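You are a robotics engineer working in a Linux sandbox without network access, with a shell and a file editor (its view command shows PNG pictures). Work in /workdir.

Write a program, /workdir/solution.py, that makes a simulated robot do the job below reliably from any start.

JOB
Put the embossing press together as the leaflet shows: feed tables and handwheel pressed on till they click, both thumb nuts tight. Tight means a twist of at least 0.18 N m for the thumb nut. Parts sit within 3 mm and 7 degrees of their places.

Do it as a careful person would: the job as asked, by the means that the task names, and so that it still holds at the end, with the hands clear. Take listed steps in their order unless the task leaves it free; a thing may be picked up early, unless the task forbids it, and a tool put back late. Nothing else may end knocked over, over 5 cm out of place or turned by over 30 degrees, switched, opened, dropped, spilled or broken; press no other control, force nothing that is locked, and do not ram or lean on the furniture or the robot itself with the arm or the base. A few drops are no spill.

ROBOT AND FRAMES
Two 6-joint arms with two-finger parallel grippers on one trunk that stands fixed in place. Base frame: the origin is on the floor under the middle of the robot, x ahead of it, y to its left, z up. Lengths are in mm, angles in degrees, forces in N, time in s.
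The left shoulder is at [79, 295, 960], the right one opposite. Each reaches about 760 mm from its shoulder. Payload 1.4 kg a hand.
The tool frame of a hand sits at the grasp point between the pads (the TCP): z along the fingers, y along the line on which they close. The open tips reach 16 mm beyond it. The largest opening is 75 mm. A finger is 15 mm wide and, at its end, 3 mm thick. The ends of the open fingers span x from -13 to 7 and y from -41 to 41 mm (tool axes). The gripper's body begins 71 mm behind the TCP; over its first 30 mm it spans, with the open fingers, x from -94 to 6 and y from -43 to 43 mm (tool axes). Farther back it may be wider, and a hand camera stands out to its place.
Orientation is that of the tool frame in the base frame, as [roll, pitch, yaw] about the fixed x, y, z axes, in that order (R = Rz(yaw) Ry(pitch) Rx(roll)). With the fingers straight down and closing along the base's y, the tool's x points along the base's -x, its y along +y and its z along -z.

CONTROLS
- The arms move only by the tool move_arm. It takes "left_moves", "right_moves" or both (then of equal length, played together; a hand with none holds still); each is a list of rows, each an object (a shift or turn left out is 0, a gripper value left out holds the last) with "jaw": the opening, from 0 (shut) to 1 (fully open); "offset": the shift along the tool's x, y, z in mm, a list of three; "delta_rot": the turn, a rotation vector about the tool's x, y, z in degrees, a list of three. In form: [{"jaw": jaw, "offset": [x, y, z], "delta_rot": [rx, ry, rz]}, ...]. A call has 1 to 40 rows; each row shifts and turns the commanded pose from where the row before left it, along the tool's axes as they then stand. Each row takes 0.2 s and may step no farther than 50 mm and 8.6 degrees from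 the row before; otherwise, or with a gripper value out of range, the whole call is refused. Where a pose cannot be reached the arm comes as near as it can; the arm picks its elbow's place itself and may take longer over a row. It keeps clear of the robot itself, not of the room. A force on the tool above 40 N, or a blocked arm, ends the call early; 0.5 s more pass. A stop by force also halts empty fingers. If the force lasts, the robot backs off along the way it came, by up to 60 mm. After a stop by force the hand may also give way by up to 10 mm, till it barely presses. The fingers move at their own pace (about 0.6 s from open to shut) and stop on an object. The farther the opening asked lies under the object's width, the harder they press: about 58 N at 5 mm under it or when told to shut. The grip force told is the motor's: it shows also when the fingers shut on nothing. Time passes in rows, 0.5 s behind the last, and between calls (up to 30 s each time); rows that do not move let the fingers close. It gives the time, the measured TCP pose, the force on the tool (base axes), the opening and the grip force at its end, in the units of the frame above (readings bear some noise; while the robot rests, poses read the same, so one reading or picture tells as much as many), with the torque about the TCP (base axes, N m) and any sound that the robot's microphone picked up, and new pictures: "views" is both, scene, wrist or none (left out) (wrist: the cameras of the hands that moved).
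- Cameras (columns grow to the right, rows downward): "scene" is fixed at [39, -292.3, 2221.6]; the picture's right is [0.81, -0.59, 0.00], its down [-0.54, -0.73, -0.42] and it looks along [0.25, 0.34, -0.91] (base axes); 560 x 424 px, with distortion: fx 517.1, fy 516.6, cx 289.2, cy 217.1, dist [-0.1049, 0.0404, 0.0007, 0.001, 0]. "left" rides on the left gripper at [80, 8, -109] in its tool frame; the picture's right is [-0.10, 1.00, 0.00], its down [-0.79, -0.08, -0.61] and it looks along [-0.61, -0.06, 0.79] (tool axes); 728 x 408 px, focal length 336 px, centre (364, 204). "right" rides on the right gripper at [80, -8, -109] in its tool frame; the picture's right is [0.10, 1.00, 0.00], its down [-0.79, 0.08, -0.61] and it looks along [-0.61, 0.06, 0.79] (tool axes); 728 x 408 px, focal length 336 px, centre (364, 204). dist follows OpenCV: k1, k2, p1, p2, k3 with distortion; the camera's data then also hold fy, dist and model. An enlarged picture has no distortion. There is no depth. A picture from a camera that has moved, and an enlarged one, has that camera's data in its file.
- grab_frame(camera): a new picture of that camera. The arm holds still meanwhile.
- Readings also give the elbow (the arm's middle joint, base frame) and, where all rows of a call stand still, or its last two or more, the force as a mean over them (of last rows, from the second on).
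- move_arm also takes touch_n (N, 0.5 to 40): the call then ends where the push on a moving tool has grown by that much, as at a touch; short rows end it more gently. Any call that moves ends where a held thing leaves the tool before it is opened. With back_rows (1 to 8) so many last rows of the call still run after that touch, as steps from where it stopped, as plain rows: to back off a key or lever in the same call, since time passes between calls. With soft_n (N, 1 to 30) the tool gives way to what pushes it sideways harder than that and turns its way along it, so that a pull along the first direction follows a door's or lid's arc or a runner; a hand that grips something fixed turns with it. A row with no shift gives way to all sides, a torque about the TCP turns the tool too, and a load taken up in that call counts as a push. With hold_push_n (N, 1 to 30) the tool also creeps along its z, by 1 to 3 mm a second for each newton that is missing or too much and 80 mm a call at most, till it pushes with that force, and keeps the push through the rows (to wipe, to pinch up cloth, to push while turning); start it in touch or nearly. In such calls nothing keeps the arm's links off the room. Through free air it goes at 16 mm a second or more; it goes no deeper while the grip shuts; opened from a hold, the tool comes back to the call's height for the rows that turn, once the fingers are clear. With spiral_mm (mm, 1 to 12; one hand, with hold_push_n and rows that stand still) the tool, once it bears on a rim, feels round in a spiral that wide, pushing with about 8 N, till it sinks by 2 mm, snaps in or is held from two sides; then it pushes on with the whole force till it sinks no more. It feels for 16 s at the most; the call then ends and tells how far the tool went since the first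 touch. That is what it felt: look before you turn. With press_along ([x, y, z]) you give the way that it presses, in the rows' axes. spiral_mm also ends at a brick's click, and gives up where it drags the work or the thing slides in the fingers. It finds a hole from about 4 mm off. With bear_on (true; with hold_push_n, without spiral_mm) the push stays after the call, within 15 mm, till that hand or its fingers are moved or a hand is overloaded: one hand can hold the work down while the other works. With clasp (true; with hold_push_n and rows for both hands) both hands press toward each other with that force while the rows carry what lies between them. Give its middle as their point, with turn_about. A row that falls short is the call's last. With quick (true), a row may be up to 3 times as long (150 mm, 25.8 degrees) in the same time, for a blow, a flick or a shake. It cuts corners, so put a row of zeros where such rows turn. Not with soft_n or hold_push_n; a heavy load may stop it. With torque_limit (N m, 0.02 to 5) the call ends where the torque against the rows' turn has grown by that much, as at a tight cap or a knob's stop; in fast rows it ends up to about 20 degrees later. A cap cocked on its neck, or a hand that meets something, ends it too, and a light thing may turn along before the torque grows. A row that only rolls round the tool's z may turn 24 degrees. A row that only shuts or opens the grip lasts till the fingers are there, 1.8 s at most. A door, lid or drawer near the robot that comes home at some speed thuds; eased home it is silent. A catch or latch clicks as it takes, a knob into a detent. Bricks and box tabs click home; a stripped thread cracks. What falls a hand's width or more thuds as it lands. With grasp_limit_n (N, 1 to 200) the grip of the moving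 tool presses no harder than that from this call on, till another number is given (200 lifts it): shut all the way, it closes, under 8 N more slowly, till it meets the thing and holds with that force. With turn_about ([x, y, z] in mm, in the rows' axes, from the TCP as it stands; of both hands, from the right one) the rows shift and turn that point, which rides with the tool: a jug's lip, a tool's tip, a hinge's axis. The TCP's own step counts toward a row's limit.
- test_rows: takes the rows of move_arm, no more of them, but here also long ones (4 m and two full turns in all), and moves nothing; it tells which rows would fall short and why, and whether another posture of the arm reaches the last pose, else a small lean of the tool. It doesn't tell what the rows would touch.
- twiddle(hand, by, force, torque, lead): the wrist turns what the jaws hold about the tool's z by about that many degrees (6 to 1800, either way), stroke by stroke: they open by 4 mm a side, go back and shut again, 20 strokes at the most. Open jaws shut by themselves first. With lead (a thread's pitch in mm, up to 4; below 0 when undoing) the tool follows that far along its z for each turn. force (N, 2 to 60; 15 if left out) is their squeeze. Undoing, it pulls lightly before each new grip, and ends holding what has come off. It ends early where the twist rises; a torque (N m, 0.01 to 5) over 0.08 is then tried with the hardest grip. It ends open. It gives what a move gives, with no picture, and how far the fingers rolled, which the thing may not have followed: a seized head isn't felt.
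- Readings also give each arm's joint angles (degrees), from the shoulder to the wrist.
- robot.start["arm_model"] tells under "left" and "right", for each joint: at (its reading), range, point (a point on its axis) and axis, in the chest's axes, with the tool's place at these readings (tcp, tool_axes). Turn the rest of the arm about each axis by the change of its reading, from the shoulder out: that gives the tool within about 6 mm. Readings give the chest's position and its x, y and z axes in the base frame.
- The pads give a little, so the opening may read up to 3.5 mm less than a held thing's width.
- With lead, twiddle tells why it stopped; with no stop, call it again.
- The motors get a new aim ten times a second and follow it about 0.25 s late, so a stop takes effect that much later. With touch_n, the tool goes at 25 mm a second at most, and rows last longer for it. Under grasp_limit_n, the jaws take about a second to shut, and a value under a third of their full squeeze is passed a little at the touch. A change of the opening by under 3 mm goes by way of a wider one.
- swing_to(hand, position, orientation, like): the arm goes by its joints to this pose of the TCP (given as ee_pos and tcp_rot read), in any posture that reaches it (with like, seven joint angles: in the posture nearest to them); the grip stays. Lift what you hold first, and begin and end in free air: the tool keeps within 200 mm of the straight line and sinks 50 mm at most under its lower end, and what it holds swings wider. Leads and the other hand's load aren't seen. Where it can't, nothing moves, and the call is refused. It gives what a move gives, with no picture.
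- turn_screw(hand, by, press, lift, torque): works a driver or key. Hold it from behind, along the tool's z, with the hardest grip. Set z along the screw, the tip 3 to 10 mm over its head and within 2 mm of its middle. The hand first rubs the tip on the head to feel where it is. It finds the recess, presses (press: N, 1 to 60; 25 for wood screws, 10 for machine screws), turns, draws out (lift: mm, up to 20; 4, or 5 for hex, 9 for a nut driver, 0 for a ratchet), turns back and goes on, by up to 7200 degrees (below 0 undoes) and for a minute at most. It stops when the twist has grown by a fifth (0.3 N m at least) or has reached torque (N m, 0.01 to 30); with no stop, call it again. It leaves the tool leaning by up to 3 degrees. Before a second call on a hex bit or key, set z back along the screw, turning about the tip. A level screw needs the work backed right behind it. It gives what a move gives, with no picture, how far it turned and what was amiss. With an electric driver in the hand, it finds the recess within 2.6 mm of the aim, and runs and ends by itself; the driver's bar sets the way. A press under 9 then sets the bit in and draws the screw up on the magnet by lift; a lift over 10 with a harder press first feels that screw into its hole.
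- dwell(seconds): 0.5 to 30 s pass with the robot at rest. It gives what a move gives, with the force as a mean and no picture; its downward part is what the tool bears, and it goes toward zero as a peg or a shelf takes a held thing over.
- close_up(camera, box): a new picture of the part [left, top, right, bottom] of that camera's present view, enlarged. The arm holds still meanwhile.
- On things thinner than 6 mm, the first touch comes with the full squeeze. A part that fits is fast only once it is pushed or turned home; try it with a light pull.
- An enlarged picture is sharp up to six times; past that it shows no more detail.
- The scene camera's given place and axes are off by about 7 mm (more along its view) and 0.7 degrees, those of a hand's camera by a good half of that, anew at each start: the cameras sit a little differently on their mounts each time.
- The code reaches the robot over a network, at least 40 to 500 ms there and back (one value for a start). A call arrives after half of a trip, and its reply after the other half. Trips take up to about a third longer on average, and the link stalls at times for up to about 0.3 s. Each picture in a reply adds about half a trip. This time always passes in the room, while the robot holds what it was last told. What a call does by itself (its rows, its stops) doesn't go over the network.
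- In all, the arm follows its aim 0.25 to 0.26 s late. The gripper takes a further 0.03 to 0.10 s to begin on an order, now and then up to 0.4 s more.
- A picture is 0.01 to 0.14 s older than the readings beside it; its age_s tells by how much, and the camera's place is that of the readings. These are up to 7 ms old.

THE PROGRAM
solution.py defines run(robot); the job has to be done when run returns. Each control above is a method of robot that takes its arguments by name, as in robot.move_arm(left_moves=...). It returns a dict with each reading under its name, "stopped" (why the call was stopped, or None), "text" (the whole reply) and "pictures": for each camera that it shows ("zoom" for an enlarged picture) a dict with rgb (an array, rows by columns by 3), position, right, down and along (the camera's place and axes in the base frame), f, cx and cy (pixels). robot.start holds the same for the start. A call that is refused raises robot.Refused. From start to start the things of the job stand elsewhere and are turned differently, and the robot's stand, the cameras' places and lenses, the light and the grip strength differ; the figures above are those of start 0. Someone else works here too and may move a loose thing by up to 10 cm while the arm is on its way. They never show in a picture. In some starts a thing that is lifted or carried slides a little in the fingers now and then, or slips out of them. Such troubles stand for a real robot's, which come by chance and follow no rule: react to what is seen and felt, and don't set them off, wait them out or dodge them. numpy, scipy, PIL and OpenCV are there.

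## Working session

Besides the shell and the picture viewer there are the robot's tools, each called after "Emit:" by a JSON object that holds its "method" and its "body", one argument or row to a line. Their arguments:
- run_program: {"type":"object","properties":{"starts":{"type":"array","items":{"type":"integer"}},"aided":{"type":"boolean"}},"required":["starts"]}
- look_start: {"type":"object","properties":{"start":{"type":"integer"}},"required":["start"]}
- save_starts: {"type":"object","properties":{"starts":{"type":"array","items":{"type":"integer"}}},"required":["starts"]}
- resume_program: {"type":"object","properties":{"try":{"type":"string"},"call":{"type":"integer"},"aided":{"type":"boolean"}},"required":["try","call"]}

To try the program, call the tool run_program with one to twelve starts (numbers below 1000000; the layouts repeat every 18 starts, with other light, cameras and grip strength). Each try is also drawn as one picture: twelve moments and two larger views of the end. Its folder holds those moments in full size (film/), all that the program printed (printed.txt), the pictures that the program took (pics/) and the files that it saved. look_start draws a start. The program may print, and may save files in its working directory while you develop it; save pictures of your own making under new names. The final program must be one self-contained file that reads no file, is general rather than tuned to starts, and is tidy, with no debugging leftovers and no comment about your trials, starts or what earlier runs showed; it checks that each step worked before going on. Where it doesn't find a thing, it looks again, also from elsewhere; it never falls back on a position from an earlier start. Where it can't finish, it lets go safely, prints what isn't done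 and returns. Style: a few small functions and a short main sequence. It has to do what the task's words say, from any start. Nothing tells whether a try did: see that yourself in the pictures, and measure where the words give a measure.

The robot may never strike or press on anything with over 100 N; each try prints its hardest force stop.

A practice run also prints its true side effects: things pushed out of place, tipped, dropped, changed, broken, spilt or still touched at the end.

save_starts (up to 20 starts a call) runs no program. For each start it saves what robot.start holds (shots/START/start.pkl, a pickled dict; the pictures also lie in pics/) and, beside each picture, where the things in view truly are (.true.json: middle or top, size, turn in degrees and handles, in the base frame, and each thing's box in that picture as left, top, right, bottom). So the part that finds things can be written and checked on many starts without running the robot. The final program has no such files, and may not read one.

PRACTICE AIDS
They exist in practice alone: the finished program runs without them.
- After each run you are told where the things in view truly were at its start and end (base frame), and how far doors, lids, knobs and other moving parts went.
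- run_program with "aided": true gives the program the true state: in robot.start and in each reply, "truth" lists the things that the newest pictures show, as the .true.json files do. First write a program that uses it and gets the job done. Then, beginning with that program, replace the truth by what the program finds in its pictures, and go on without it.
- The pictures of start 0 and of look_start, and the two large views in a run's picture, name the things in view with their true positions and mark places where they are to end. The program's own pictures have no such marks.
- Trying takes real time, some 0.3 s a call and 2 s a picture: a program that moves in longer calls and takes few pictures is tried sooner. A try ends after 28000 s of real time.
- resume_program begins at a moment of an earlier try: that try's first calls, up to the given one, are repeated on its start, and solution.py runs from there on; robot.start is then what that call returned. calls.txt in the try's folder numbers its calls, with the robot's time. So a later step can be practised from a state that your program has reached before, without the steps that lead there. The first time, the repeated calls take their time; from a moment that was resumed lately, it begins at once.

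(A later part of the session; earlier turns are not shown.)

Emit:
{"method": "run_program", "body": {
  "starts": [317,318,319,320,321,322,323,324,325,326,327,328]
}}

```text
start 317: the program ran to its end; ended at 1173 s after 650 calls; force stops 0; side effects: none; picture: runs/029_start317/film.png
truly, at the start (base frame, mm): press frame middle [389.0, 58.0, 814.0], turned -90.0 degrees; steel roller middle [451.0, 232.0, 780.0], turned 180.0 degrees; brass roller middle [516.0, 240.0, 780.0], turned 180.0 degrees; bearing block middle [542.0, 135.0, 775.0], turned 3.0 degrees; bearing block middle [343.0, -177.0, 775.0], turned 61.0 degrees; bridge bar middle [402.0, -321.0, 770.0], turned 146.0 degrees; feed table middle [377.0, 285.0, 781.0], turned -93.0 degrees; thumb nut middle [387.0, -103.0, 774.0], turned -32.0 degrees; feed table middle [324.0, 186.0, 780.0], turned 43.0 degrees; thumb nut middle [519.0, 61.0, 774.0], turned 18.0 degrees; handwheel middle [441.0, -195.0, 790.0], turned 180.0 degrees; grey kit board middle [445.0, 50.0, 765.0], turned -90.0 degrees; rest block middle [520.0, -145.0, 773.0], turned -90.0 degrees; cutting plate middle [645.0, 231.0, 761.0], turned -85.0 degrees; tag die middle [612.0, -99.0, 764.0], turned -98.0 degrees; tree die middle [617.0, -153.0, 764.0], turned -84.0 degrees
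truly, at the end (base frame, mm): press frame middle [373.0, 15.0, 814.0], turned -75.0 degrees; steel roller middle [376.0, 8.0, 798.0], turned -165.0 degrees; brass roller middle [373.0, 15.0, 827.0], turned 15.0 degrees; bearing block middle [360.0, 63.0, 812.0], turned -75.0 degrees; bearing block middle [386.0, -34.0, 812.0], turned 106.0 degrees; bridge bar middle [374.0, 14.0, 843.0], turned -75.0 degrees; feed table middle [409.0, 24.0, 796.0], turned -75.0 degrees; thumb nut middle [400.0, -30.0, 861.0], turned 51.0 degrees; feed table middle [338.0, 5.0, 796.0], turned -75.0 degrees; thumb nut middle [347.0, 59.0, 861.0], turned -66.0 degrees; handwheel middle [393.0, -57.0, 798.0], turned -165.0 degrees; press leaflet middle [480.0, 590.0, 893.0], turned -68.0 degrees
The press is put together.

start 318: the program ran to its end; ended at 1464 s after 836 calls; force stops 0; side effects: none; picture: runs/029_start318/film.png
truly, at the start (base frame, mm): press frame middle [380.0, 0.0, 814.0], turned -90.0 degrees; steel roller middle [351.0, 182.0, 780.0], turned 180.0 degrees; brass roller middle [416.0, 190.0, 780.0], turned -180.0 degrees; bearing block middle [224.0, -40.0, 770.0], turned -100.0 degrees; bearing block middle [398.0, -98.0, 775.0], turned -174.0 degrees; bridge bar middle [420.0, -195.0, 778.0], turned -90.0 degrees; feed table middle [222.0, 217.0, 780.0], turned -177.0 degrees; thumb nut middle [286.0, -198.0, 774.0], turned 142.0 degrees; feed table middle [262.0, 38.0, 781.0], turned 121.0 degrees; thumb nut middle [226.0, -174.0, 770.0], turned 59.0 degrees; handwheel middle [341.0, -245.0, 790.0], turned 180.0 degrees; grey kit board middle [345.0, 0.0, 765.0], turned -90.0 degrees; rest block middle [420.0, -195.0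, 773.0], turned -90.0 degrees; cutting plate middle [545.0, 181.0, 761.0], turned -85.0 degrees; tag die middle [512.0, -149.0, 764.0], turned -98.0 degrees; tree die middle [517.0, -203.0, 764.0], turned -84.0 degrees
truly, at the end (base frame, mm): press frame middle [397.0, 25.0, 814.0], turned -76.0 degrees; steel roller middle [399.0, 18.0, 798.0], turned -166.0 degrees; brass roller middle [396.0, 26.0, 827.0], turned -166.0 degrees; bridge bar middle [396.0, 24.0, 843.0], turned 103.0 degrees; feed table middle [361.0, 16.0, 796.0], turned 103.0 degrees; thumb nut middle [422.0, -20.0, 861.0], turned 170.0 degrees; feed table middle [433.0, 34.0, 796.0], turned 103.0 degrees; handwheel middle [415.0, -47.0, 798.0], turned -166.0 degrees; press leaflet middle [380.0, 540.0, 893.0], turned -68.0 degrees; card blank middle [520.0, -380.0, 760.0], turned -93.0 degrees; card blank middle [530.0, -470.0, 760.0], turned -83.0 degrees; rest block middle [419.0, -195.0, 773.0], turned -90.0 degrees; card blank middle [525.0, -295.0, 760.0], turned -86.0 degrees; tree die middle [517.0, -203.0, 764.0], turned -84.0 degrees; ink pad middle [620.0, 497.0, 767.0], turned -96.0 degrees; cutting plate middle [545.0, 181.0, 761.0], turned -85.0 degrees
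Trouble: the nut lies otherwise than it seemed.
The press is put together.

start 319: the program ran to its end; ended at 1325 s after 686 calls; force stops 0; side effects: none; picture: runs/029_start319/film.png
truly, at the start (base frame, mm): press frame middle [519.0, -1.0, 814.0], turned -69.0 degrees; steel roller middle [451.0, 182.0, 780.0], turned 180.0 degrees; brass roller middle [516.0, 190.0, 780.0], turned 180.0 degrees; bearing block middle [306.0, 51.0, 769.0], turned -28.0 degrees; bearing block middle [359.0, -22.0, 775.0], turned 107.0 degrees; bridge bar middle [520.0, -195.0, 778.0], turned -90.0 degrees; feed table middle [374.0, -81.0, 781.0], turned -100.0 degrees; thumb nut middle [417.0, -188.0, 774.0], turned 12.0 degrees; feed table middle [385.0, 110.0, 781.0], turned -51.0 degrees; thumb nut middle [328.0, -247.0, 771.0], turned 43.0 degrees; handwheel middle [441.0, -245.0, 790.0], turned 180.0 degrees; grey kit board middle [445.0, 0.0, 765.0], turned -90.0 degrees; rest block middle [520.0, -195.0, 773.0], turned -90.0 degrees; tag die middle [612.0, -149.0, 764.0], turned -98.0 degrees; cutting plate middle [645.0, 181.0, 761.0], turned -85.0 degrees; tree die middle [617.0, -203.0, 764.0], turned -84.0 degrees
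truly, at the end (base frame, mm): press frame middle [373.0, -59.0, 814.0], turned -61.0 degrees; steel roller middle [377.0, -65.0, 798.0], turned -151.0 degrees; brass roller middle [372.0, -59.0, 826.0], turned -151.0 degrees; bearing block middle [397.0, -103.0, 812.0], turned -61.0 degrees; bearing block middle [348.0, -15.0, 812.0], turned -61.0 degrees; bridge bar middle [373.0, -60.0, 843.0], turned -61.0 degrees; feed table middle [405.0, -41.0, 796.0], turned -61.0 degrees; thumb nut middle [409.0, -96.0, 861.0], turned 69.0 degrees; feed table middle [341.0, -77.0, 796.0], turned -61.0 degrees; thumb nut middle [337.0, -22.0, 861.0], turned 149.0 degrees; handwheel middle [410.0, -124.0, 798.0], turned -151.0 degrees; press leaflet middle [480.0, 540.0, 893.0], turned -68.0 degrees; rest block middle [518.0, -195.0, 773.0], turned -90.0 degrees
The press is put together.

start 320: the program ran to its end; ended at 1366 s after 728 calls; force stops 0; side effects: none; picture: runs/029_start320/film.png
truly, at the start (base frame, mm): press frame middle [437.0, -38.0, 813.0], turned 166.0 degrees; steel roller middle [351.0, 132.0, 780.0], turned 180.0 degrees; brass roller middle [416.0, 140.0, 780.0], turned 180.0 degrees; bearing block middle [463.0, -160.0, 772.0], turned -8.0 degrees; bearing block middle [286.0, -11.0, 775.0], turned 13.0 degrees; bridge bar middle [237.0, -335.0, 770.0], turned 100.0 degrees; feed table middle [277.0, 185.0, 781.0], turned -93.0 degrees; thumb nut middle [448.0, -319.0, 774.0], turned -51.0 degrees; feed table middle [238.0, -6.0, 781.0], turned 94.0 degrees; thumb nut middle [238.0, -124.0, 774.0], turned -107.0 degrees; handwheel middle [341.0, -295.0, 790.0], turned 180.0 degrees; grey kit board middle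 [345.0, -50.0, 765.0], turned -90.0 degrees; rest block middle [420.0, -245.0, 773.0], turned -90.0 degrees; tag die middle [512.0, -199.0, 764.0], turned -98.0 degrees; tree die middle [517.0, -253.0, 764.0], turned -84.0 degrees; die tray middle [540.0, -225.0, 765.0], turned -87.0 degrees
truly, at the end (base frame, mm): press frame middle [400.0, -38.0, 814.0], turned -77.0 degrees; steel roller middle [403.0, -46.0, 798.0], turned -167.0 degrees; brass roller middle [400.0, -37.0, 827.0], turned 13.0 degrees; bearing block middle [389.0, 12.0, 812.0], turned 103.0 degrees; bearing block middle [411.0, -87.0, 812.0], turned -77.0 degrees; bridge bar middle [400.0, -38.0, 843.0], turned -77.0 degrees; feed table middle [364.0, -46.0, 796.0], turned -78.0 degrees; thumb nut middle [425.0, -83.0, 861.0], turned 22.0 degrees; feed table middle [437.0, -29.0, 796.0], turned 103.0 degrees; thumb nut middle [376.0, 8.0, 861.0], turned -64.0 degrees; handwheel middle [418.0, -111.0, 798.0], turned -167.0 degrees; press leaflet middle [380.0, 490.0, 893.0], turned -68.0 degrees; rest block middle [420.0, -245.0, 773.0], turned -90.0 degrees; card blank middle [520.0, -430.0, 760.0], turned -93.0 degrees; card blank middle [525.0, -345.0, 760.0], turned -86.0 degrees; card blank middle [530.0, -520.0, 760.0], turned -83.0 degrees
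Trouble: the press frame was not made out.
Trouble: the press frame was not made out.
Trouble: the block is not where it was.
The press is put together.

start 321: the program ran to its end; ended at 1577 s after 917 calls; force stops 0; side effects: none; picture: runs/029_start321/film.png
truly, at the start (base frame, mm): press frame middle [528.0, -113.0, 813.0], turned 175.0 degrees; steel roller middle [451.0, 82.0, 780.0], turned 180.0 degrees; brass roller middle [516.0, 90.0, 780.0], turned 180.0 degrees; bearing block middle [399.0, -396.0, 772.0], turned 65.0 degrees; bearing block middle [358.0, -158.0, 775.0], turned -71.0 degrees; bridge bar middle [520.0, -295.0, 778.0], turned -90.0 degrees; feed table middle [327.0, 113.0, 780.0], turned -175.0 degrees; thumb nut middle [328.0, -280.0, 771.0], turned -138.0 degrees; feed table middle [353.0, -60.0, 781.0], turned 141.0 degrees; thumb nut middle [373.0, -339.0, 774.0], turned -96.0 degrees; handwheel middle [441.0, -345.0, 790.0], turned 180.0 degrees; press leaflet middle [480.0, 440.0, 893.0], turned -68.0 degrees; grey kit board middle [445.0, -100.0, 765.0], turned -90.0 degrees; rest block middle [520.0, -295.0, 773.0], turned -90.0 degrees; tag die middle [612.0, -249.0, 764.0], turned -98.0 degrees; tree die middle [617.0, -303.0, 764.0], turned -84.0 degrees
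truly, at the end (base frame, mm): press frame middle [456.0, -108.0, 814.0], turned -45.0 degrees; steel roller middle [461.0, -113.0, 798.0], turned -135.0 degrees; brass roller middle [456.0, -107.0, 827.0], turned 45.0 degrees; bearing block middle [492.0, -143.0, 812.0], turned -45.0 degrees; bearing block middle [420.0, -72.0, 812.0], turned -45.0 degrees; bridge bar middle [457.0, -108.0, 843.0], turned -45.0 degrees; feed table middle [482.0, -81.0, 796.0], turned 136.0 degrees; thumb nut middle [501.0, -133.0, 861.0], turned -64.0 degrees; feed table middle [430.0, -134.0, 796.0], turned -45.0 degrees; thumb nut middle [411.0, -82.0, 861.0], turned -43.0 degrees; handwheel middle [509.0, -160.0, 798.0], turned -135.0 degrees; press leaflet middle [480.0, 440.0, 893.0], turned -68.0 degrees; rest block middle [519.0, -295.0, 773.0], turned -90.0 degrees
Trouble: the press frame was not made out.
Trouble: the table lies otherwise than it seemed.
Trouble: the block lies otherwise than it seemed.
Trouble: the wheel is not where it was.
Trouble: the wheel can't be made out over the press.
Trouble: the wheel can't be made out over the press.
Trouble: the wheel can't be made out over the press.
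The press is put together.

start 322: the program ran to its end; ended at 1647 s after 843 calls; force stops 0; side effects: none; picture: runs/029_start322/film.png
truly, at the start (base frame, mm): press frame middle [505.0, 60.0, 814.0], turned -52.0 degrees; steel roller middle [551.0, 232.0, 780.0], turned 180.0 degrees; brass roller middle [616.0, 240.0, 780.0], turned -180.0 degrees; bearing block middle [454.0, -179.0, 775.0], turned 173.0 degrees; bearing block middle [619.0, -38.0, 775.0], turned 6.0 degrees; bridge bar middle [620.0, -145.0, 778.0], turned -90.0 degrees; feed table middle [418.0, 292.0, 779.0], turned 83.0 degrees; thumb nut middle [510.0, -84.0, 774.0], turned -32.0 degrees; feed table middle [413.0, 206.0, 775.0], turned -89.0 degrees; thumb nut middle [564.0, -327.0, 768.0], turned -149.0 degrees; handwheel middle [541.0, -195.0, 790.0], turned 180.0 degrees; grey kit board middle [545.0, 50.0, 765.0], turned -90.0 degrees
truly, at the end (base frame, mm): press frame middle [473.0, 99.0, 814.0], turned -106.0 degrees; steel roller middle [471.0, 91.0, 798.0], turned -15.0 degrees; brass roller middle [474.0, 100.0, 826.0], turned 162.0 degrees; bearing block middle [407.0, -17.0, 771.0], turned -66.0 degrees; bearing block middle [487.0, 147.0, 812.0], turned 74.0 degrees; bridge bar middle [473.0, 98.0, 843.0], turned 73.0 degrees; feed table middle [509.0, 89.0, 796.0], turned 74.0 degrees; thumb nut middle [473.0, 47.0, 861.0], turned 51.0 degrees; feed table middle [438.0, 109.0, 796.0], turned -106.0 degrees; thumb nut middle [474.0, 150.0, 861.0], turned 133.0 degrees; handwheel middle [453.0, 26.0, 798.0], turned 164.0 degrees; press leaflet middle [580.0, 590.0, 893.0], turned -68.0 degrees
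Trouble: the block can't be made out over the press.
Trouble: the nut is not where it was.
Trouble: the right hand is held up.
Trouble: the right arm: stopped in row 8 (right hand): the arm was blocked; the commanded pose is now the measured one.
The press is put together.

start 323: the program ran to its end; ended at 1255 s after 616 calls; force stops 0; side effects: none; picture: runs/029_start323/film.png
truly, at the start (base frame, mm): press frame middle [430.0, -50.0, 814.0], turned -90.0 degrees; steel roller middle [401.0, 132.0, 780.0], turned 180.0 degrees; brass roller middle [466.0, 140.0, 780.0], turned 180.0 degrees; bearing block middle [494.0, -351.0, 770.0], turned -179.0 degrees; bearing block middle [488.0, 43.0, 775.0], turned -104.0 degrees; bridge bar middle [419.0, -414.0, 770.0], turned 92.0 degrees; feed table middle [311.0, 170.0, 781.0], turned 147.0 degrees; thumb nut middle [276.0, -210.0, 769.0], turned -131.0 degrees; feed table middle [303.0, 19.0, 781.0], turned 141.0 degrees; thumb nut middle [305.0, -369.0, 768.0], turned -156.0 degrees; handwheel middle [391.0, -295.0, 790.0], turned 180.0 degrees; grey kit board middle [395.0, -50.0, 765.0], turned -90.0 degrees; rest block middle [470.0, -245.0, 773.0], turned -90.0 degrees; tag die middle [562.0, -199.0, 764.0], turned -98.0 degrees; tree die middle [567.0, -253.0, 764.0], turned -84.0 degrees; die tray middle [590.0, -225.0, 765.0], turned -87.0 degrees
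truly, at the end (base frame, mm): press frame middle [391.0, -76.0, 814.0], turned -46.0 degrees; steel roller middle [396.0, -81.0, 798.0], turned 44.0 degrees; brass roller middle [391.0, -75.0, 827.0], turned -136.0 degrees; bearing block middle [356.0, -40.0, 812.0], turned -46.0 degrees; bearing block middle [426.0, -112.0, 812.0], turned -45.0 degrees; bridge bar middle [391.0, -76.0, 843.0], turned 135.0 degrees; feed table middle [364.0, -102.0, 796.0], turned 134.0 degrees; thumb nut middle [346.0, -49.0, 861.0], turned -35.0 degrees; feed table middle [417.0, -50.0, 796.0], turned 134.0 degrees; thumb nut middle [435.0, -102.0, 861.0], turned -71.0 degrees; handwheel middle [443.0, -129.0, 798.0], turned -136.0 degrees; press leaflet middle [430.0, 490.0, 893.0], turned -68.0 degrees; rest block middle [470.0, -245.0, 773.0], turned -90.0 degrees; card blank middle [570.0, -430.0, 760.0], turned -93.0 degrees; card blank middle [575.0, -345.0, 760.0], turned -86.0 degrees; card blank middle [580.0, -520.0, 760.0], turned -83.0 degrees
Trouble: the nut lies otherwise than it seemed.
The press is put together.

start 324: the program ran to its end; ended at 767 s after 516 calls; force stops 0; side effects: none; picture: runs/029_start324/film.png
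truly, at the start (base frame, mm): press frame middle [480.0, 100.0, 814.0], turned -90.0 degrees; steel roller middle [451.0, 282.0, 780.0], turned 180.0 degrees; brass roller middle [516.0, 290.0, 780.0], turned 180.0 degrees; bearing block middle [398.0, -209.0, 769.0], turned 89.0 degrees; bearing block middle [546.0, 13.0, 775.0], turned 162.0 degrees; bridge bar middle [520.0, -95.0, 778.0], turned -90.0 degrees; feed table middle [315.0, 322.0, 779.0], turned 96.0 degrees; thumb nut middle [402.0, -53.0, 774.0], turned -73.0 degrees; feed table middle [375.0, 133.0, 781.0], turned -96.0 degrees; thumb nut middle [517.0, -195.0, 770.0], turned -1.0 degrees; handwheel middle [441.0, -145.0, 790.0], turned 180.0 degrees; grey kit board middle [445.0, 100.0, 765.0], turned -90.0 degrees; rest block middle [520.0, -95.0, 773.0], turned -90.0 degrees; cutting plate middle [645.0, 281.0, 761.0], turned -85.0 degrees; tag die middle [612.0, -49.0, 764.0], turned -98.0 degrees; tree die middle [617.0, -103.0, 764.0], turned -84.0 degrees
truly, at the end (base frame, mm): press frame middle [381.0, 64.0, 814.0], turned -74.0 degrees; steel roller middle [450.0, 282.0, 780.0], turned 180.0 degrees; brass roller middle [515.0, 290.0, 780.0], turned 180.0 degrees; bearing block middle [398.0, -209.0, 769.0], turned 89.0 degrees; bearing block middle [546.0, 13.0, 775.0], turned 162.0 degrees; bridge bar middle [520.0, -95.0, 778.0], turned -90.0 degrees; feed table middle [416.0, 75.0, 796.0], turned 106.0 degrees; thumb nut middle [402.0, -53.0, 774.0], turned -73.0 degrees; feed table middle [345.0, 54.0, 796.0], turned -75.0 degrees; thumb nut middle [517.0, -195.0, 770.0], turned -1.0 degrees; handwheel middle [441.0, -145.0, 790.0], turned 180.0 degrees; press leaflet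 middle [480.0, 640.0, 893.0], turned -68.0 degrees; grey kit board middle [445.0, 100.0, 765.0], turned -90.0 degrees; card blank middle [630.0, -370.0, 760.0], turned -83.0 degrees
Trouble: the left hand is held up.
Trouble: the table lies otherwise than it seemed.
Trouble: the steel is not where it was.
Trouble: the steel is not where it was.
Trouble: the steel is not where it was.
Trouble: the steel is not where it was.
Trouble: the steel is not where it was.
Trouble: the steel is not where it was.
Trouble: the steel is not where it was.
Trouble: the steel is not where it was.
Trouble: the steel is not where it was.
Trouble: the steel is not where it was.
Trouble: the steel is not where it was.
Trouble: the steel is not where it was.
Trouble: the steel is not where it was.
Trouble: the steel is not where it was.
Not done: steel roller, bearing blocks, brass roller, bridge bar, thumb nuts, handwheel.

start 325: the program ran to its end; ended at 1300 s after 669 calls; force stops 0; side effects: none; picture: runs/029_start325/film.png
truly, at the start (base frame, mm): press frame middle [501.0, 65.0, 813.0], turned 87.0 degrees; steel roller middle [401.0, 232.0, 780.0], turned 180.0 degrees; brass roller middle [466.0, 240.0, 780.0], turned 180.0 degrees; bearing block middle [306.0, 199.0, 775.0], turned 133.0 degrees; bearing block middle [398.0, -296.0, 769.0], turned -171.0 degrees; bridge bar middle [470.0, -145.0, 778.0], turned -90.0 degrees; feed table middle [290.0, 262.0, 781.0], turned 4.0 degrees; thumb nut middle [255.0, -175.0, 768.0], turned -112.0 degrees; feed table middle [313.0, 132.0, 781.0], turned 111.0 degrees; thumb nut middle [325.0, 67.0, 774.0], turned -22.0 degrees; handwheel middle [391.0, -195.0, 790.0], turned 180.0 degrees;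 grey kit board middle [395.0, 50.0, 765.0], turned -90.0 degrees; rest block middle [470.0, -145.0, 773.0], turned -90.0 degrees; tag die middle [562.0, -99.0, 764.0], turned -98.0 degrees; tree die middle [567.0, -153.0, 764.0], turned -84.0 degrees; cutting plate middle [595.0, 231.0, 761.0], turned -85.0 degrees
truly, at the end (base frame, mm): press frame middle [348.0, -44.0, 814.0], turned 103.0 degrees; steel roller middle [347.0, -37.0, 798.0], turned 13.0 degrees; brass roller middle [349.0, -44.0, 827.0], turned -167.0 degrees; bearing block middle [338.0, 4.0, 812.0], turned 103.0 degrees; bridge bar middle [349.0, -45.0, 843.0], turned -77.0 degrees; feed table middle [312.0, -52.0, 796.0], turned -77.0 degrees; thumb nut middle [324.0, 2.0, 861.0], turned -11.0 degrees; feed table middle [384.0, -36.0, 796.0], turned 103.0 degrees; thumb nut middle [373.0, -90.0, 861.0], turned 21.0 degrees; handwheel middle [332.0, 28.0, 798.0], turned 13.0 degrees; press leaflet middle [430.0, 590.0, 893.0], turned -68.0 degrees; card blank middle [580.0, -420.0, 760.0], turned -83.0 degrees; card blank middle [570.0, -330.0, 760.0], turned -93.0 degrees; rest block middle [473.0, -146.0, 773.0], turned -90.0 degrees; card blank middle [575.0, -245.0, 760.0], turned -86.0 degrees
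Trouble: the block is not where it was.
The press is put together.

start 326: the program ran to its end; ended at 1774 s after 811 calls; force stops 0; side effects: none; picture: runs/029_start326/film.png
truly, at the start (base frame, mm): press frame middle [590.0, -46.0, 814.0], turned -112.0 degrees; steel roller middle [551.0, 132.0, 780.0], turned 180.0 degrees; brass roller middle [616.0, 140.0, 780.0], turned 180.0 degrees; bearing block middle [456.0, -292.0, 775.0], turned -98.0 degrees; bearing block middle [465.0, -356.0, 771.0], turned -97.0 degrees; bridge bar middle [589.0, -368.0, 770.0], turned 157.0 degrees; feed table middle [469.0, 210.0, 781.0], turned -162.0 degrees; thumb nut middle [598.0, -177.0, 774.0], turned 55.0 degrees; feed table middle [419.0, -148.0, 779.0], turned 101.0 degrees; thumb nut middle [415.0, 53.0, 768.0], turned -160.0 degrees; handwheel middle [541.0, -295.0, 790.0], turned 180.0 degrees; press leaflet middle [580.0, 490.0, 893.0], turned -68.0 degrees; grey kit board middle [545.0, -50.0, 765.0], turned -90.0 degrees; rest block middle [620.0, -245.0, 773.0], turned -90.0 degrees
truly, at the end (base frame, mm): press frame middle [472.0, -74.0, 814.0], turned -76.0 degrees; steel roller middle [474.0, -81.0, 798.0], turned -166.0 degrees; brass roller middle [471.0, -73.0, 826.0], turned -166.0 degrees; bridge bar middle [472.0, -75.0, 843.0], turned 104.0 degrees; feed table middle [436.0, -83.0, 796.0], turned 104.0 degrees; thumb nut middle [446.0, -29.0, 861.0], turned 113.0 degrees; feed table middle [508.0, -65.0, 796.0], turned 104.0 degrees; thumb nut middle [497.0, -119.0, 861.0], turned -162.0 degrees; handwheel middle [490.0, -146.0, 798.0], turned 14.0 degrees; press leaflet middle [580.0, 490.0, 893.0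], turned -68.0 degrees
Trouble: the press frame was not made out.
The press is put together.

start 327: the program ran to its end; ended at 1744 s after 784 calls; force stops 0; side effects: none; picture: runs/029_start327/film.png
truly, at the start (base frame, mm): press frame middle [573.0, -43.0, 813.0], turned 3.0 degrees; steel roller middle [501.0, 132.0, 780.0], turned 180.0 degrees; brass roller middle [566.0, 140.0, 780.0], turned 180.0 degrees; bearing block middle [405.0, -380.0, 769.0], turned 170.0 degrees; bearing block middle [552.0, -349.0, 770.0], turned -113.0 degrees; bridge bar middle [570.0, -245.0, 778.0], turned -90.0 degrees; feed table middle [408.0, 102.0, 781.0], turned 43.0 degrees; thumb nut middle [369.0, -318.0, 768.0], turned -130.0 degrees; feed table middle [395.0, -69.0, 781.0], turned 174.0 degrees; thumb nut middle [601.0, -150.0, 774.0], turned 162.0 degrees; handwheel middle [491.0, -295.0, 790.0], turned 180.0 degrees; press leaflet middle [530.0, 490.0, 893.0], turned -68.0 degrees; rest block middle [570.0, -245.0, 773.0], turned -90.0 degrees; grey kit board middle [495.0, -50.0, 765.0], turned -90.0 degrees; tag die middle [662.0, -199.0, 764.0], turned -98.0 degrees; tree die middle [667.0, -253.0, 764.0], turned -84.0 degrees
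truly, at the end (base frame, mm): press frame middle [420.0, -106.0, 814.0], turned -76.0 degrees; steel roller middle [422.0, -113.0, 798.0], turned -166.0 degrees; brass roller middle [419.0, -105.0, 827.0], turned -166.0 degrees; bearing block middle [431.0, -155.0, 812.0], turned 104.0 degrees; bearing block middle [408.0, -57.0, 812.0], turned -76.0 degrees; bridge bar middle [419.0, -107.0, 843.0], turned -76.0 degrees; feed table middle [384.0, -115.0, 796.0], turned 103.0 degrees; thumb nut middle [444.0, -151.0, 861.0], turned -68.0 degrees; feed table middle [456.0, -97.0, 796.0], turned -77.0 degrees; thumb nut middle [395.0, -61.0, 861.0], turned 174.0 degrees; handwheel middle [437.0, -179.0, 798.0], turned -166.0 degrees; press leaflet middle [530.0, 490.0, 893.0], turned -68.0 degrees; rest block middle [567.0, -248.0, 773.0], turned -78.0 degrees
Trouble: the nut does not go in.
The press is put together.

start 328: the program ran to its end; ended at 1248 s after 619 calls; force stops 0; side effects: none; picture: runs/029_start328/film.png
truly, at the start (base frame, mm): press frame middle [445.0, -24.0, 814.0], turned -177.0 degrees; steel roller middle [401.0, 132.0, 780.0], turned 180.0 degrees; brass roller middle [466.0, 140.0, 780.0], turned 180.0 degrees; bearing block middle [262.0, -205.0, 769.0], turned -72.0 degrees; bearing block middle [306.0, -392.0, 769.0], turned 157.0 degrees; bridge bar middle [470.0, -245.0, 778.0], turned -90.0 degrees; feed table middle [295.0, 158.0, 781.0], turned 92.0 degrees; thumb nut middle [401.0, -414.0, 768.0], turned -96.0 degrees; feed table middle [273.0, -75.0, 780.0], turned -51.0 degrees; thumb nut middle [266.0, -269.0, 768.0], turned -98.0 degrees; handwheel middle [391.0, -295.0, 790.0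], turned 180.0 degrees; grey kit board middle [395.0, -50.0, 765.0], turned -90.0 degrees; rest block middle [470.0, -245.0, 773.0], turned -90.0 degrees; tag die middle [562.0, -199.0, 764.0], turned -98.0 degrees; tree die middle [567.0, -253.0, 764.0], turned -84.0 degrees; die tray middle [590.0, -225.0, 765.0], turned -87.0 degrees
truly, at the end (base frame, mm): press frame middle [422.0, -39.0, 814.0], turned -75.0 degrees; steel roller middle [424.0, -47.0, 798.0], turned 15.0 degrees; brass roller middle [422.0, -38.0, 827.0], turned -165.0 degrees; bearing block middle [435.0, -88.0, 812.0], turned -75.0 degrees; bearing block middle [409.0, 10.0, 812.0], turned 105.0 degrees; bridge bar middle [422.0, -40.0, 843.0], turned -75.0 degrees; feed table middle [386.0, -48.0, 796.0], turned -76.0 degrees; thumb nut middle [396.0, 6.0, 861.0], turned -8.0 degrees; feed table middle [458.0, -29.0, 796.0], turned -75.0 degrees; thumb nut middle [448.0, -84.0, 861.0], turned -9.0 degrees; handwheel middle [441.0, -112.0, 798.0], turned -165.0 degrees; press leaflet middle [430.0, 490.0, 893.0], turned -68.0 degrees; rest block middle [469.0, -245.0, 773.0], turned -90.0 degrees; card blank middle [570.0, -430.0, 760.0], turned -93.0 degrees; card blank middle [575.0, -345.0, 760.0], turned -86.0 degrees; card blank middle [580.0, -520.0, 760.0], turned -83.0 degrees
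The press is put together.
```

```bash
cd /workdir; cp solution.py /tmp/final_029.py; cp -r src /tmp/src_029; ls runs/029_start324/pics | grep png | tail -50 | tr '\n' ' '; echo; ls runs/029_start322/pics | grep png | tr '\n' ' '; python3 dev/m.py /tmp/a.png 4 0.48 $(ls runs/029_start324/pics/*.png | tail -16); cat src/30_search.py
```

```text
410_zoom.png 414_left.png 415_zoom.png 420_zoom.png 426_zoom.png 429_left.png 430_zoom.png 436_zoom.png 442_zoom.png 445_left.png 446_zoom.png 447_zoom.png 448_zoom.png 449_zoom.png 450_zoom.png 451_zoom.png 454_left.png 455_zoom.png 461_zoom.png 467_zoom.png 470_left.png 471_zoom.png 476_zoom.png 482_zoom.png 486_left.png 487_zoom.png 492_zoom.png 498_zoom.png 501_left.png 502_zoom.png 507_zoom.png 514_zoom.png 517_left.png 518_zoom.png 523_zoom.png 529_zoom.png 532_left.png 533_zoom.png 534_zoom.png 535_zoom.png 536_zoom.png 537_zoom.png 539_zoom.png 542_left.png 543_zoom.png 548_zoom.png 554_zoom.png 557_left.png 558_zoom.png 563_zoom.png 
000_left.png 000_right.png 000_scene.png 005_left.png 007_left.png 008_zoom.png 012_zoom.png 016_zoom.png 023_right.png 027_zoom.png 031_zoom.png 038_left.png 039_zoom.png 040_zoom.png 041_zoom.png 042_zoom.png 043_zoom.png 045_zoom.png 046_zoom.png 047_zoom.png 048_zoom.png 049_zoom.png 051_zoom.png 052_zoom.png 053_zoom.png 054_zoom.png 056_zoom.png 057_zoom.png 058_zoom.png 059_zoom.png 061_zoom.png 068_right.png 069_zoom.png 070_zoom.png 071_zoom.png 072_zoom.png 073_zoom.png 075_zoom.png 076_zoom.png 077_zoom.png 078_zoom.png 079_zoom.png 081_zoom.png 082_zoom.png 083_zoom.png 084_zoom.png 085_zoom.png 087_zoom.png 088_zoom.png 089_zoom.png 090_zoom.png 092_zoom.png 096_right.png 097_zoom.png 100_right.png 101_zoom.png 105_right.png 106_zoom.png 107_zoom.png 108_zoom.png 110_zoom.png 111_zoom.png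 112_zoom.png 116_right.png 117_zoom.png 120_right.png 121_zoom.png 130_zoom.png 144_zoom.png 150_zoom.png 158_zoom.png 164_zoom.png 168_zoom.png 180_zoom.png 188_zoom.png 193_zoom.png 195_zoom.png 207_zoom.png 214_zoom.png 216_zoom.png 221_zoom.png 225_zoom.png 229_zoom.png 233_zoom.png 242_zoom.png 250_zoom.png 254_zoom.png 259_zoom.png 263_zoom.png 267_zoom.png 275_zoom.png 279_zoom.png 287_zoom.png 297_zoom.png 298_zoom.png 304_zoom.png 310_zoom.png 316_zoom.png 320_zoom.png 323_zoom.png 326_zoom.png 332_zoom.png 354_zoom.png 362_zoom.png 366_zoom.png 370_zoom.png 374_zoom.png 382_zoom.png 392_zoom.png 397_zoom.png 402_zoom.png 409_zoom.png 411_zoom.png 415_zoom.png 419_zoom.png 422_zoom.png 426_zoom.png 435_zoom.png 454_zoom.png 475_zoom.png 494_zoom.png 501_zoom.png 503_zoom.png 507_zoom.png 514_zoom.png 522_zoom.png 528_zoom.png 532_right.png 533_zoom.png 538_zoom.png 559_zoom.png 566_zoom.png 568_zoom.png 572_zoom.png 574_zoom.png 582_zoom.png 588_zoom.png 595_zoom.png 601_zoom.png 607_zoom.png 614_zoom.png 620_zoom.png 626_zoom.png 633_zoom.png 639_zoom.png 645_zoom.png 676_zoom.png 687_zoom.png 690_right.png 691_zoom.png 696_zoom.png 717_zoom.png 725_zoom.png 727_zoom.png 731_zoom.png 735_zoom.png 739_zoom.png 745_zoom.png 747_zoom.png 753_zoom.png 761_zoom.png 767_zoom.png 773_zoom.png 779_zoom.png 786_zoom.png 792_zoom.png 798_zoom.png 804_zoom.png 811_zoom.png 817_zoom.png 823_zoom.png 854_zoom.png 861_zoom.png 877_zoom.png 885_zoom.png 890_zoom.png 895_zoom.png 899_zoom.png 903_zoom.png 

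# ---------------------------------------------------------------- searching pictures

BOARD_HEIGHT = 766
LEVEL = np.eye(4)
SURE = 0.45     # the score from which a fit near the expected pose counts
CELL = 2.5      # mm, of the map of the table
MAP = np.stack(np.meshgrid(np.arange(150, 750, CELL), np.arange(-550, 550, CELL), BOARD_HEIGHT, indexing="ij"), -1)[:, :, 0]


def silhouette(view, things):
    """The pixels that these (shape, pose) cover."""
    mask = np.zeros(view.rgb.shape[:2], np.uint8)
    for shape, T in things:
        for corners in shape.solids:
            cv2.fillConvexPoly(mask, cv2.convexHull(view.pixels(apply(T, corners)).clip(-9999, 9999).astype(np.int32)), 1)
    return mask


def from_above(view, known=()):
    """The picture's colours on the map, and where on the map neither the hand nor a known thing is in the way."""
    free, u = cv2.erode(1 - silhouette(view, [*view.screens, *known]), np.ones((7, 7))), view.pixels(MAP).astype(np.float32)
    return cv2.remap(view.image, u, None, cv2.INTER_LINEAR), cv2.remap(free, u, None, cv2.INTER_NEAREST) > 0


def blur(mask, mm):
    return cv2.GaussianBlur(mask.astype(np.float32), (0, 0), mm / CELL)


def peak(heat):
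    return MAP[np.unravel_index(heat.argmax(), heat.shape)]


def on_board(points, board, margin=0):
    return (np.abs(apply(inv(board), points)[..., :2]) < SHAPES["board"].half[:2] + margin).all(-1)


def spot_board(view):
    """The dark rectangle on the bright table."""
    colours, free = from_above(view)
    if free.mean() < 0.1:
        return Fit(np.eye(4))
    light = colours.mean(2) - np.percentile(colours.mean(2)[free], 90)
    grey = free & (np.ptp(colours - np.median(colours[free], axis=0), axis=2) < 0.22)
    dark = (grey & (light < -0.4) & (light > -1.3)) * 1.0 - (grey & (light > -0.3))
    fits = []
    for yaw in (-8, 0, 8):
        T = pose(MAP.mean((0, 1))) @ turn("z", yaw)
        pattern = 2.0 * on_board(MAP, T) - on_board(MAP, T, 40)
        heat = cv2.filter2D(dark, -1, pattern, borderType=cv2.BORDER_CONSTANT)
        fits.append(fit_board(view, pose(peak(heat)) @ turn("z", yaw)))
    found = best(fits)
    return best([found] + [fit_board(view, found.T @ shift(y=y)) for y in (-45, 45)])


def fit_board(view, T):
    return fit(view, SHAPES["board"], T, (40, 40, 30, 5, 5, 5), ranges=(20, 14, 9, 6, 4, 2.5, 1.5), contrast=0.5, outline_only=True)


def board_colour(view, board, known=()):
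    colours, free = from_above(view, known)
    bare = free & on_board(MAP, board, -8)
    return np.median(colours[bare] if bare.any() else view.image.reshape(-1, 3), axis=0)


def tinted(tint, colours, light):
    """Which colours have a tint. They count from the board's colour, and their light from that of the surroundings."""
    red, green, blue = np.moveaxis(colours, -1, 0)
    grey = np.ptp(colours, axis=-1) < 0.25
    return {"teal": np.minimum(green, blue) - red > 0.21,
            "purple": (red - green > 0.1) & (blue - green > 0.12),
            "yellow": (red - blue > 0.45) & (green - blue > 0.25),
            "tan": (red - blue > 0.22) & (green - blue > 0.12),
            "black": grey & (light < -0.3),
            "pale": grey & (light > 0.2)}[tint]


def blobs(view, name, board, known, count):
    """The places near the board where most of a kind's colour lies together."""
    look, (colours, free) = LOOKS[name], from_above(view, known)
    inside, light = on_board(MAP, board), colours.mean(2) * free
    for area in (inside & free, ~inside & free):
        light[area] -= np.median(light[area]) if area.any() else 0
    light -= (cv2.medianBlur((128 + 80 * light).clip(0, 255).astype(np.uint8), 41) - 128.0) / 80
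    if look.tint == "pale":     # on the white table, shaded faces show it
        light = np.where(inside | (light < -0.7), light, 1.7 * abs(light))
    near = on_board(MAP, board, 190) & (np.linalg.norm(MAP - view.eye[:3, 3], axis=2) < 400 + 3 * look.size)
    mask = tinted(look.tint, colours - board_colour(view, board), light) & free & near
    mask = cv2.morphologyEx(mask.astype(np.uint8), cv2.MORPH_OPEN, np.ones((3, 3) if look.size > 30 else (2, 2)))
    heat = (blur(mask, look.size / 3) - blur(mask, look.size)) * (0.6 + 0.4 * blur(on_board(MAP, board, 70), 30))
    for _ in range(count):
        if heat.max() < 0.1:
            return
        place, eye = peak(heat), view.eye[:3, 3]
        heat[np.linalg.norm(MAP - place, axis=2) < max(look.size, 30)] = 0
        yield place + (eye - place) * look.middle / (eye - place)[2]


def lying(shape, R, floor):
    """The pose of a shape that is turned so and touches the floor, over the origin."""
    return shift(z=floor - apply(R, shape.corners)[:, 2].min()) @ R


def floor_gap(shape, T, board):
    """How far a shape hangs over the board or the table; below zero it is sunk in."""
    corners = apply(T, shape.corners)
    return (corners[:, 2] - board[2, 3] + 6 * ~on_board(corners, board)).min()


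def raised_along_sight(view, T, by):
    sight = T[:3, 3] - view.eye[:3, 3]
    return moved(T, sight * by / sight[2])


def merit(view, shape, found, screens):
    """A fit's score, weighed by how clearly the colour steps across its outline, all round and where it is weakest."""
    _, u, normals = view.edges(shape, found.T, screens, outline_only=True)
    if len(u) < 12:
        return 0

    def step(image, pixels):
        sides = cv2.remap(image, np.float32([u + pixels * normals, u - pixels * normals]), None, cv2.INTER_NEAREST,
                          borderMode=cv2.BORDER_REPLICATE)
        return np.linalg.norm((1.0 * sides[0] - sides[1]).reshape(len(u), -1), axis=1)

    width = max(2.5, view.f / 260)
    outer = step(silhouette(view, [(shape, found.T)]), width) > 0
    contrast = np.minimum(step(view.image, width), step(view.image, 0.6 * width))[outer] ** 2
    support, bins = contrast / (contrast + 0.2 ** 2), direction(normals[outer], 4)
    parts = [support[bins == b].mean() for b in set(bins) if np.mean(bins == b) > 0.12]
    return found.score * (support.mean() + min(parts)) / 2 if parts else 0


def recognise(view, name, shape, place, board, known):
    """The best fit of a shape near a place, of all the ways in which it can lie."""
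    eye, look, slid = view.eye[:3, 3], LOOKS[name], []
    floor = board[2, 3] - (0 if on_board(place, board, 15) else 6)
    for rest, period in look.rests:
        for yaw in np.arange(0, period, 10 if shape.radius > 60 else 15):
            T = lying(shape, turn("z", yaw) @ rest, floor)
            middle = apply(T, shape.middle)
            T = moved(T, place + (eye - place) * (middle - place)[2] / (eye - place)[2] - middle)
            slid.append(slide(view, shape, T, look.size / 2, known))
    fits = [fit(view, shape, start.T, (12, 12, 12, 9, 9, 9), screens=known, ranges=(9, 6, 3.5, 2, 1.2))
            for start in sorted(slid, key=lambda found: -found.score)[:12]]
    return max(fits, key=lambda found: merit(view, shape, found, known))


def in_sight(view, shape, found):
    """The share of a fitted shape's edges that nothing hides."""
    return found.count / len(shape.edges_from(apply(inv(found.T), view.eye[:3, 3])))


def filling(view, name, T, grey):
    """How well a thing's place in the picture is filled with its kind's colour, up to 1."""
    look = LOOKS[name]
    colours = view.image[silhouette(view, [(SHAPES[name], T)]) > silhouette(view, view.screens)] - grey
    return min(1, tinted(look.tint, colours, colours.mean(1)).mean() / look.share) if len(colours) else 0


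def belief(view, name, found, known, grey):
    """From 1 up, a fit is as clear as a good one of its kind, mostly in sight and filled with its kind's colour."""
    if not found.count:
        return 0
    clear, seen = merit(view, SHAPES[name], found, known) / LOOKS[name].clear, in_sight(view, SHAPES[name], found)
    return clear * min(1, seen / 0.9) * filling(view, name, found.T, grey)


def lettering(view, frame):
    """Evidence that the maker's name is on the side of the frame that the leaflet shows in front."""
    evidence, spots = 0, np.array(list(product(np.arange(-55, 55, 0.7), [66], (5, 6, 7, 8))))
    for side in (-1, 1):
        face = apply(frame, spots * [1, side, 1])
        facing, shown = unit(view.eye[:3, 3] - face.mean(0)) @ frame[:3, 1] * side, view.shows(face)
        if facing > 0.2 and shown.mean() > 0.8:
            red, green, _ = cv2.remap(view.image, view.pixels(face[shown]).astype(np.float32)[None], None, cv2.INTER_LINEAR)[0].T
            teal, out = green - red, abs(spots[shown, 0])
            lettered = np.mean(teal[out < 24] < 0.55 * np.median(teal[out > 33])) > 0.12
            evidence += facing * (-side if lettered else side)
    return evidence


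def cap_outward(view, wheel):
    """The wheel's pose with its cap on the side that the picture shows it on, and whether that is plain to see."""
    facing = unit(view.eye[:3, 3] - wheel[:3, 3]) @ wheel[:3, 0]
    face = apply(wheel, along_x(np.vstack([ring(r, 9 * np.sign(facing), sides=4 * r) for r in range(1, 19)])))
    red, green, blue = cv2.remap(view.image, view.pixels(face).astype(np.float32)[None], None, cv2.INTER_LINEAR)[0].T
    purple, middle = red + blue - 2 * green, np.linalg.norm(face - face.mean(0), axis=1) < 12.5
    plain = np.mean(abs(purple[middle] - np.median(purple[~middle])) > 0.5 * np.median(purple[~middle]))
    return wheel @ turn("z", 180 * ((plain > 0.3) != (facing > 0))), abs(facing) * view.shows(face).mean() > 0.3


def stub_outward(view, roller):
    """The steel roller's pose with its stub at the end that the picture shows it on, and whether that is plain to see."""
    stub, ends, evidence = SHAPES["stub"], [roller, roller @ turn("z", 180)], []
    for T in ends:
        barrel = [(SHAPES["brass"], T)]
        found = fit(view, stub, T, (1.5, 1, 1, 1, 1, 1), T[:3, :3], barrel, (3.5, 2, 1.2))
        evidence.append(merit(view, stub, found, barrel) * in_sight(view, stub, found))
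    return ends[np.argmax(evidence)], np.ptp(evidence) > 0.09


@dataclass
class Look:
    """How a kind of thing looks when it lies about."""
    tint: str
    size: float
    middle: float           # the height of its middle over the board
    clear: float = 0.5      # the merit of a good fit
    share: float = 0.8      # of its pixels that have the tint
    rests: tuple = ()       # the ways it can lie, each with the turn after which it looks the same
    sure: float = SURE
    ends: Callable = None   # tells which way round it lies


LOOKS = {
    "frame": Look("teal", 110, 25, rests=[(LEVEL, 180)]),
    "bridge": Look("teal", 60, 15, 0.55, 0.7, [(LEVEL, 180)]),
    "wheel": Look("purple", 45, 24, 0.5, 0.9, [(LEVEL, 360)], ends=cap_outward),
    "nut": Look("purple", 28, 9, 0.42, 0.85, [(LEVEL, 30), (turn("x", 31), 360)]),
    "brass": Look("yellow", 45, 14, 0.4, 0.5, [(LEVEL, 180)]),
    "steel": Look("pale", 50, 14, 0.36, 0.35, [(LEVEL, 360)], sure=0.33, ends=stub_outward),
    "table": Look("pale", 50, 15, 0.48, 0.65, [(LEVEL, 180), (turn("x", 10), 360), (turn("y", 9), 360)]),
    "block": Look("black", 24, 9, 0.42, 0.45, [(LEVEL, 180), (turn("x", 30), 360), (turn("y", 40), 360), (turn("y", 90), 180),
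                                               (turn("x", 90), 180)]),
    "rest": Look("tan", 45, 10),
}
```

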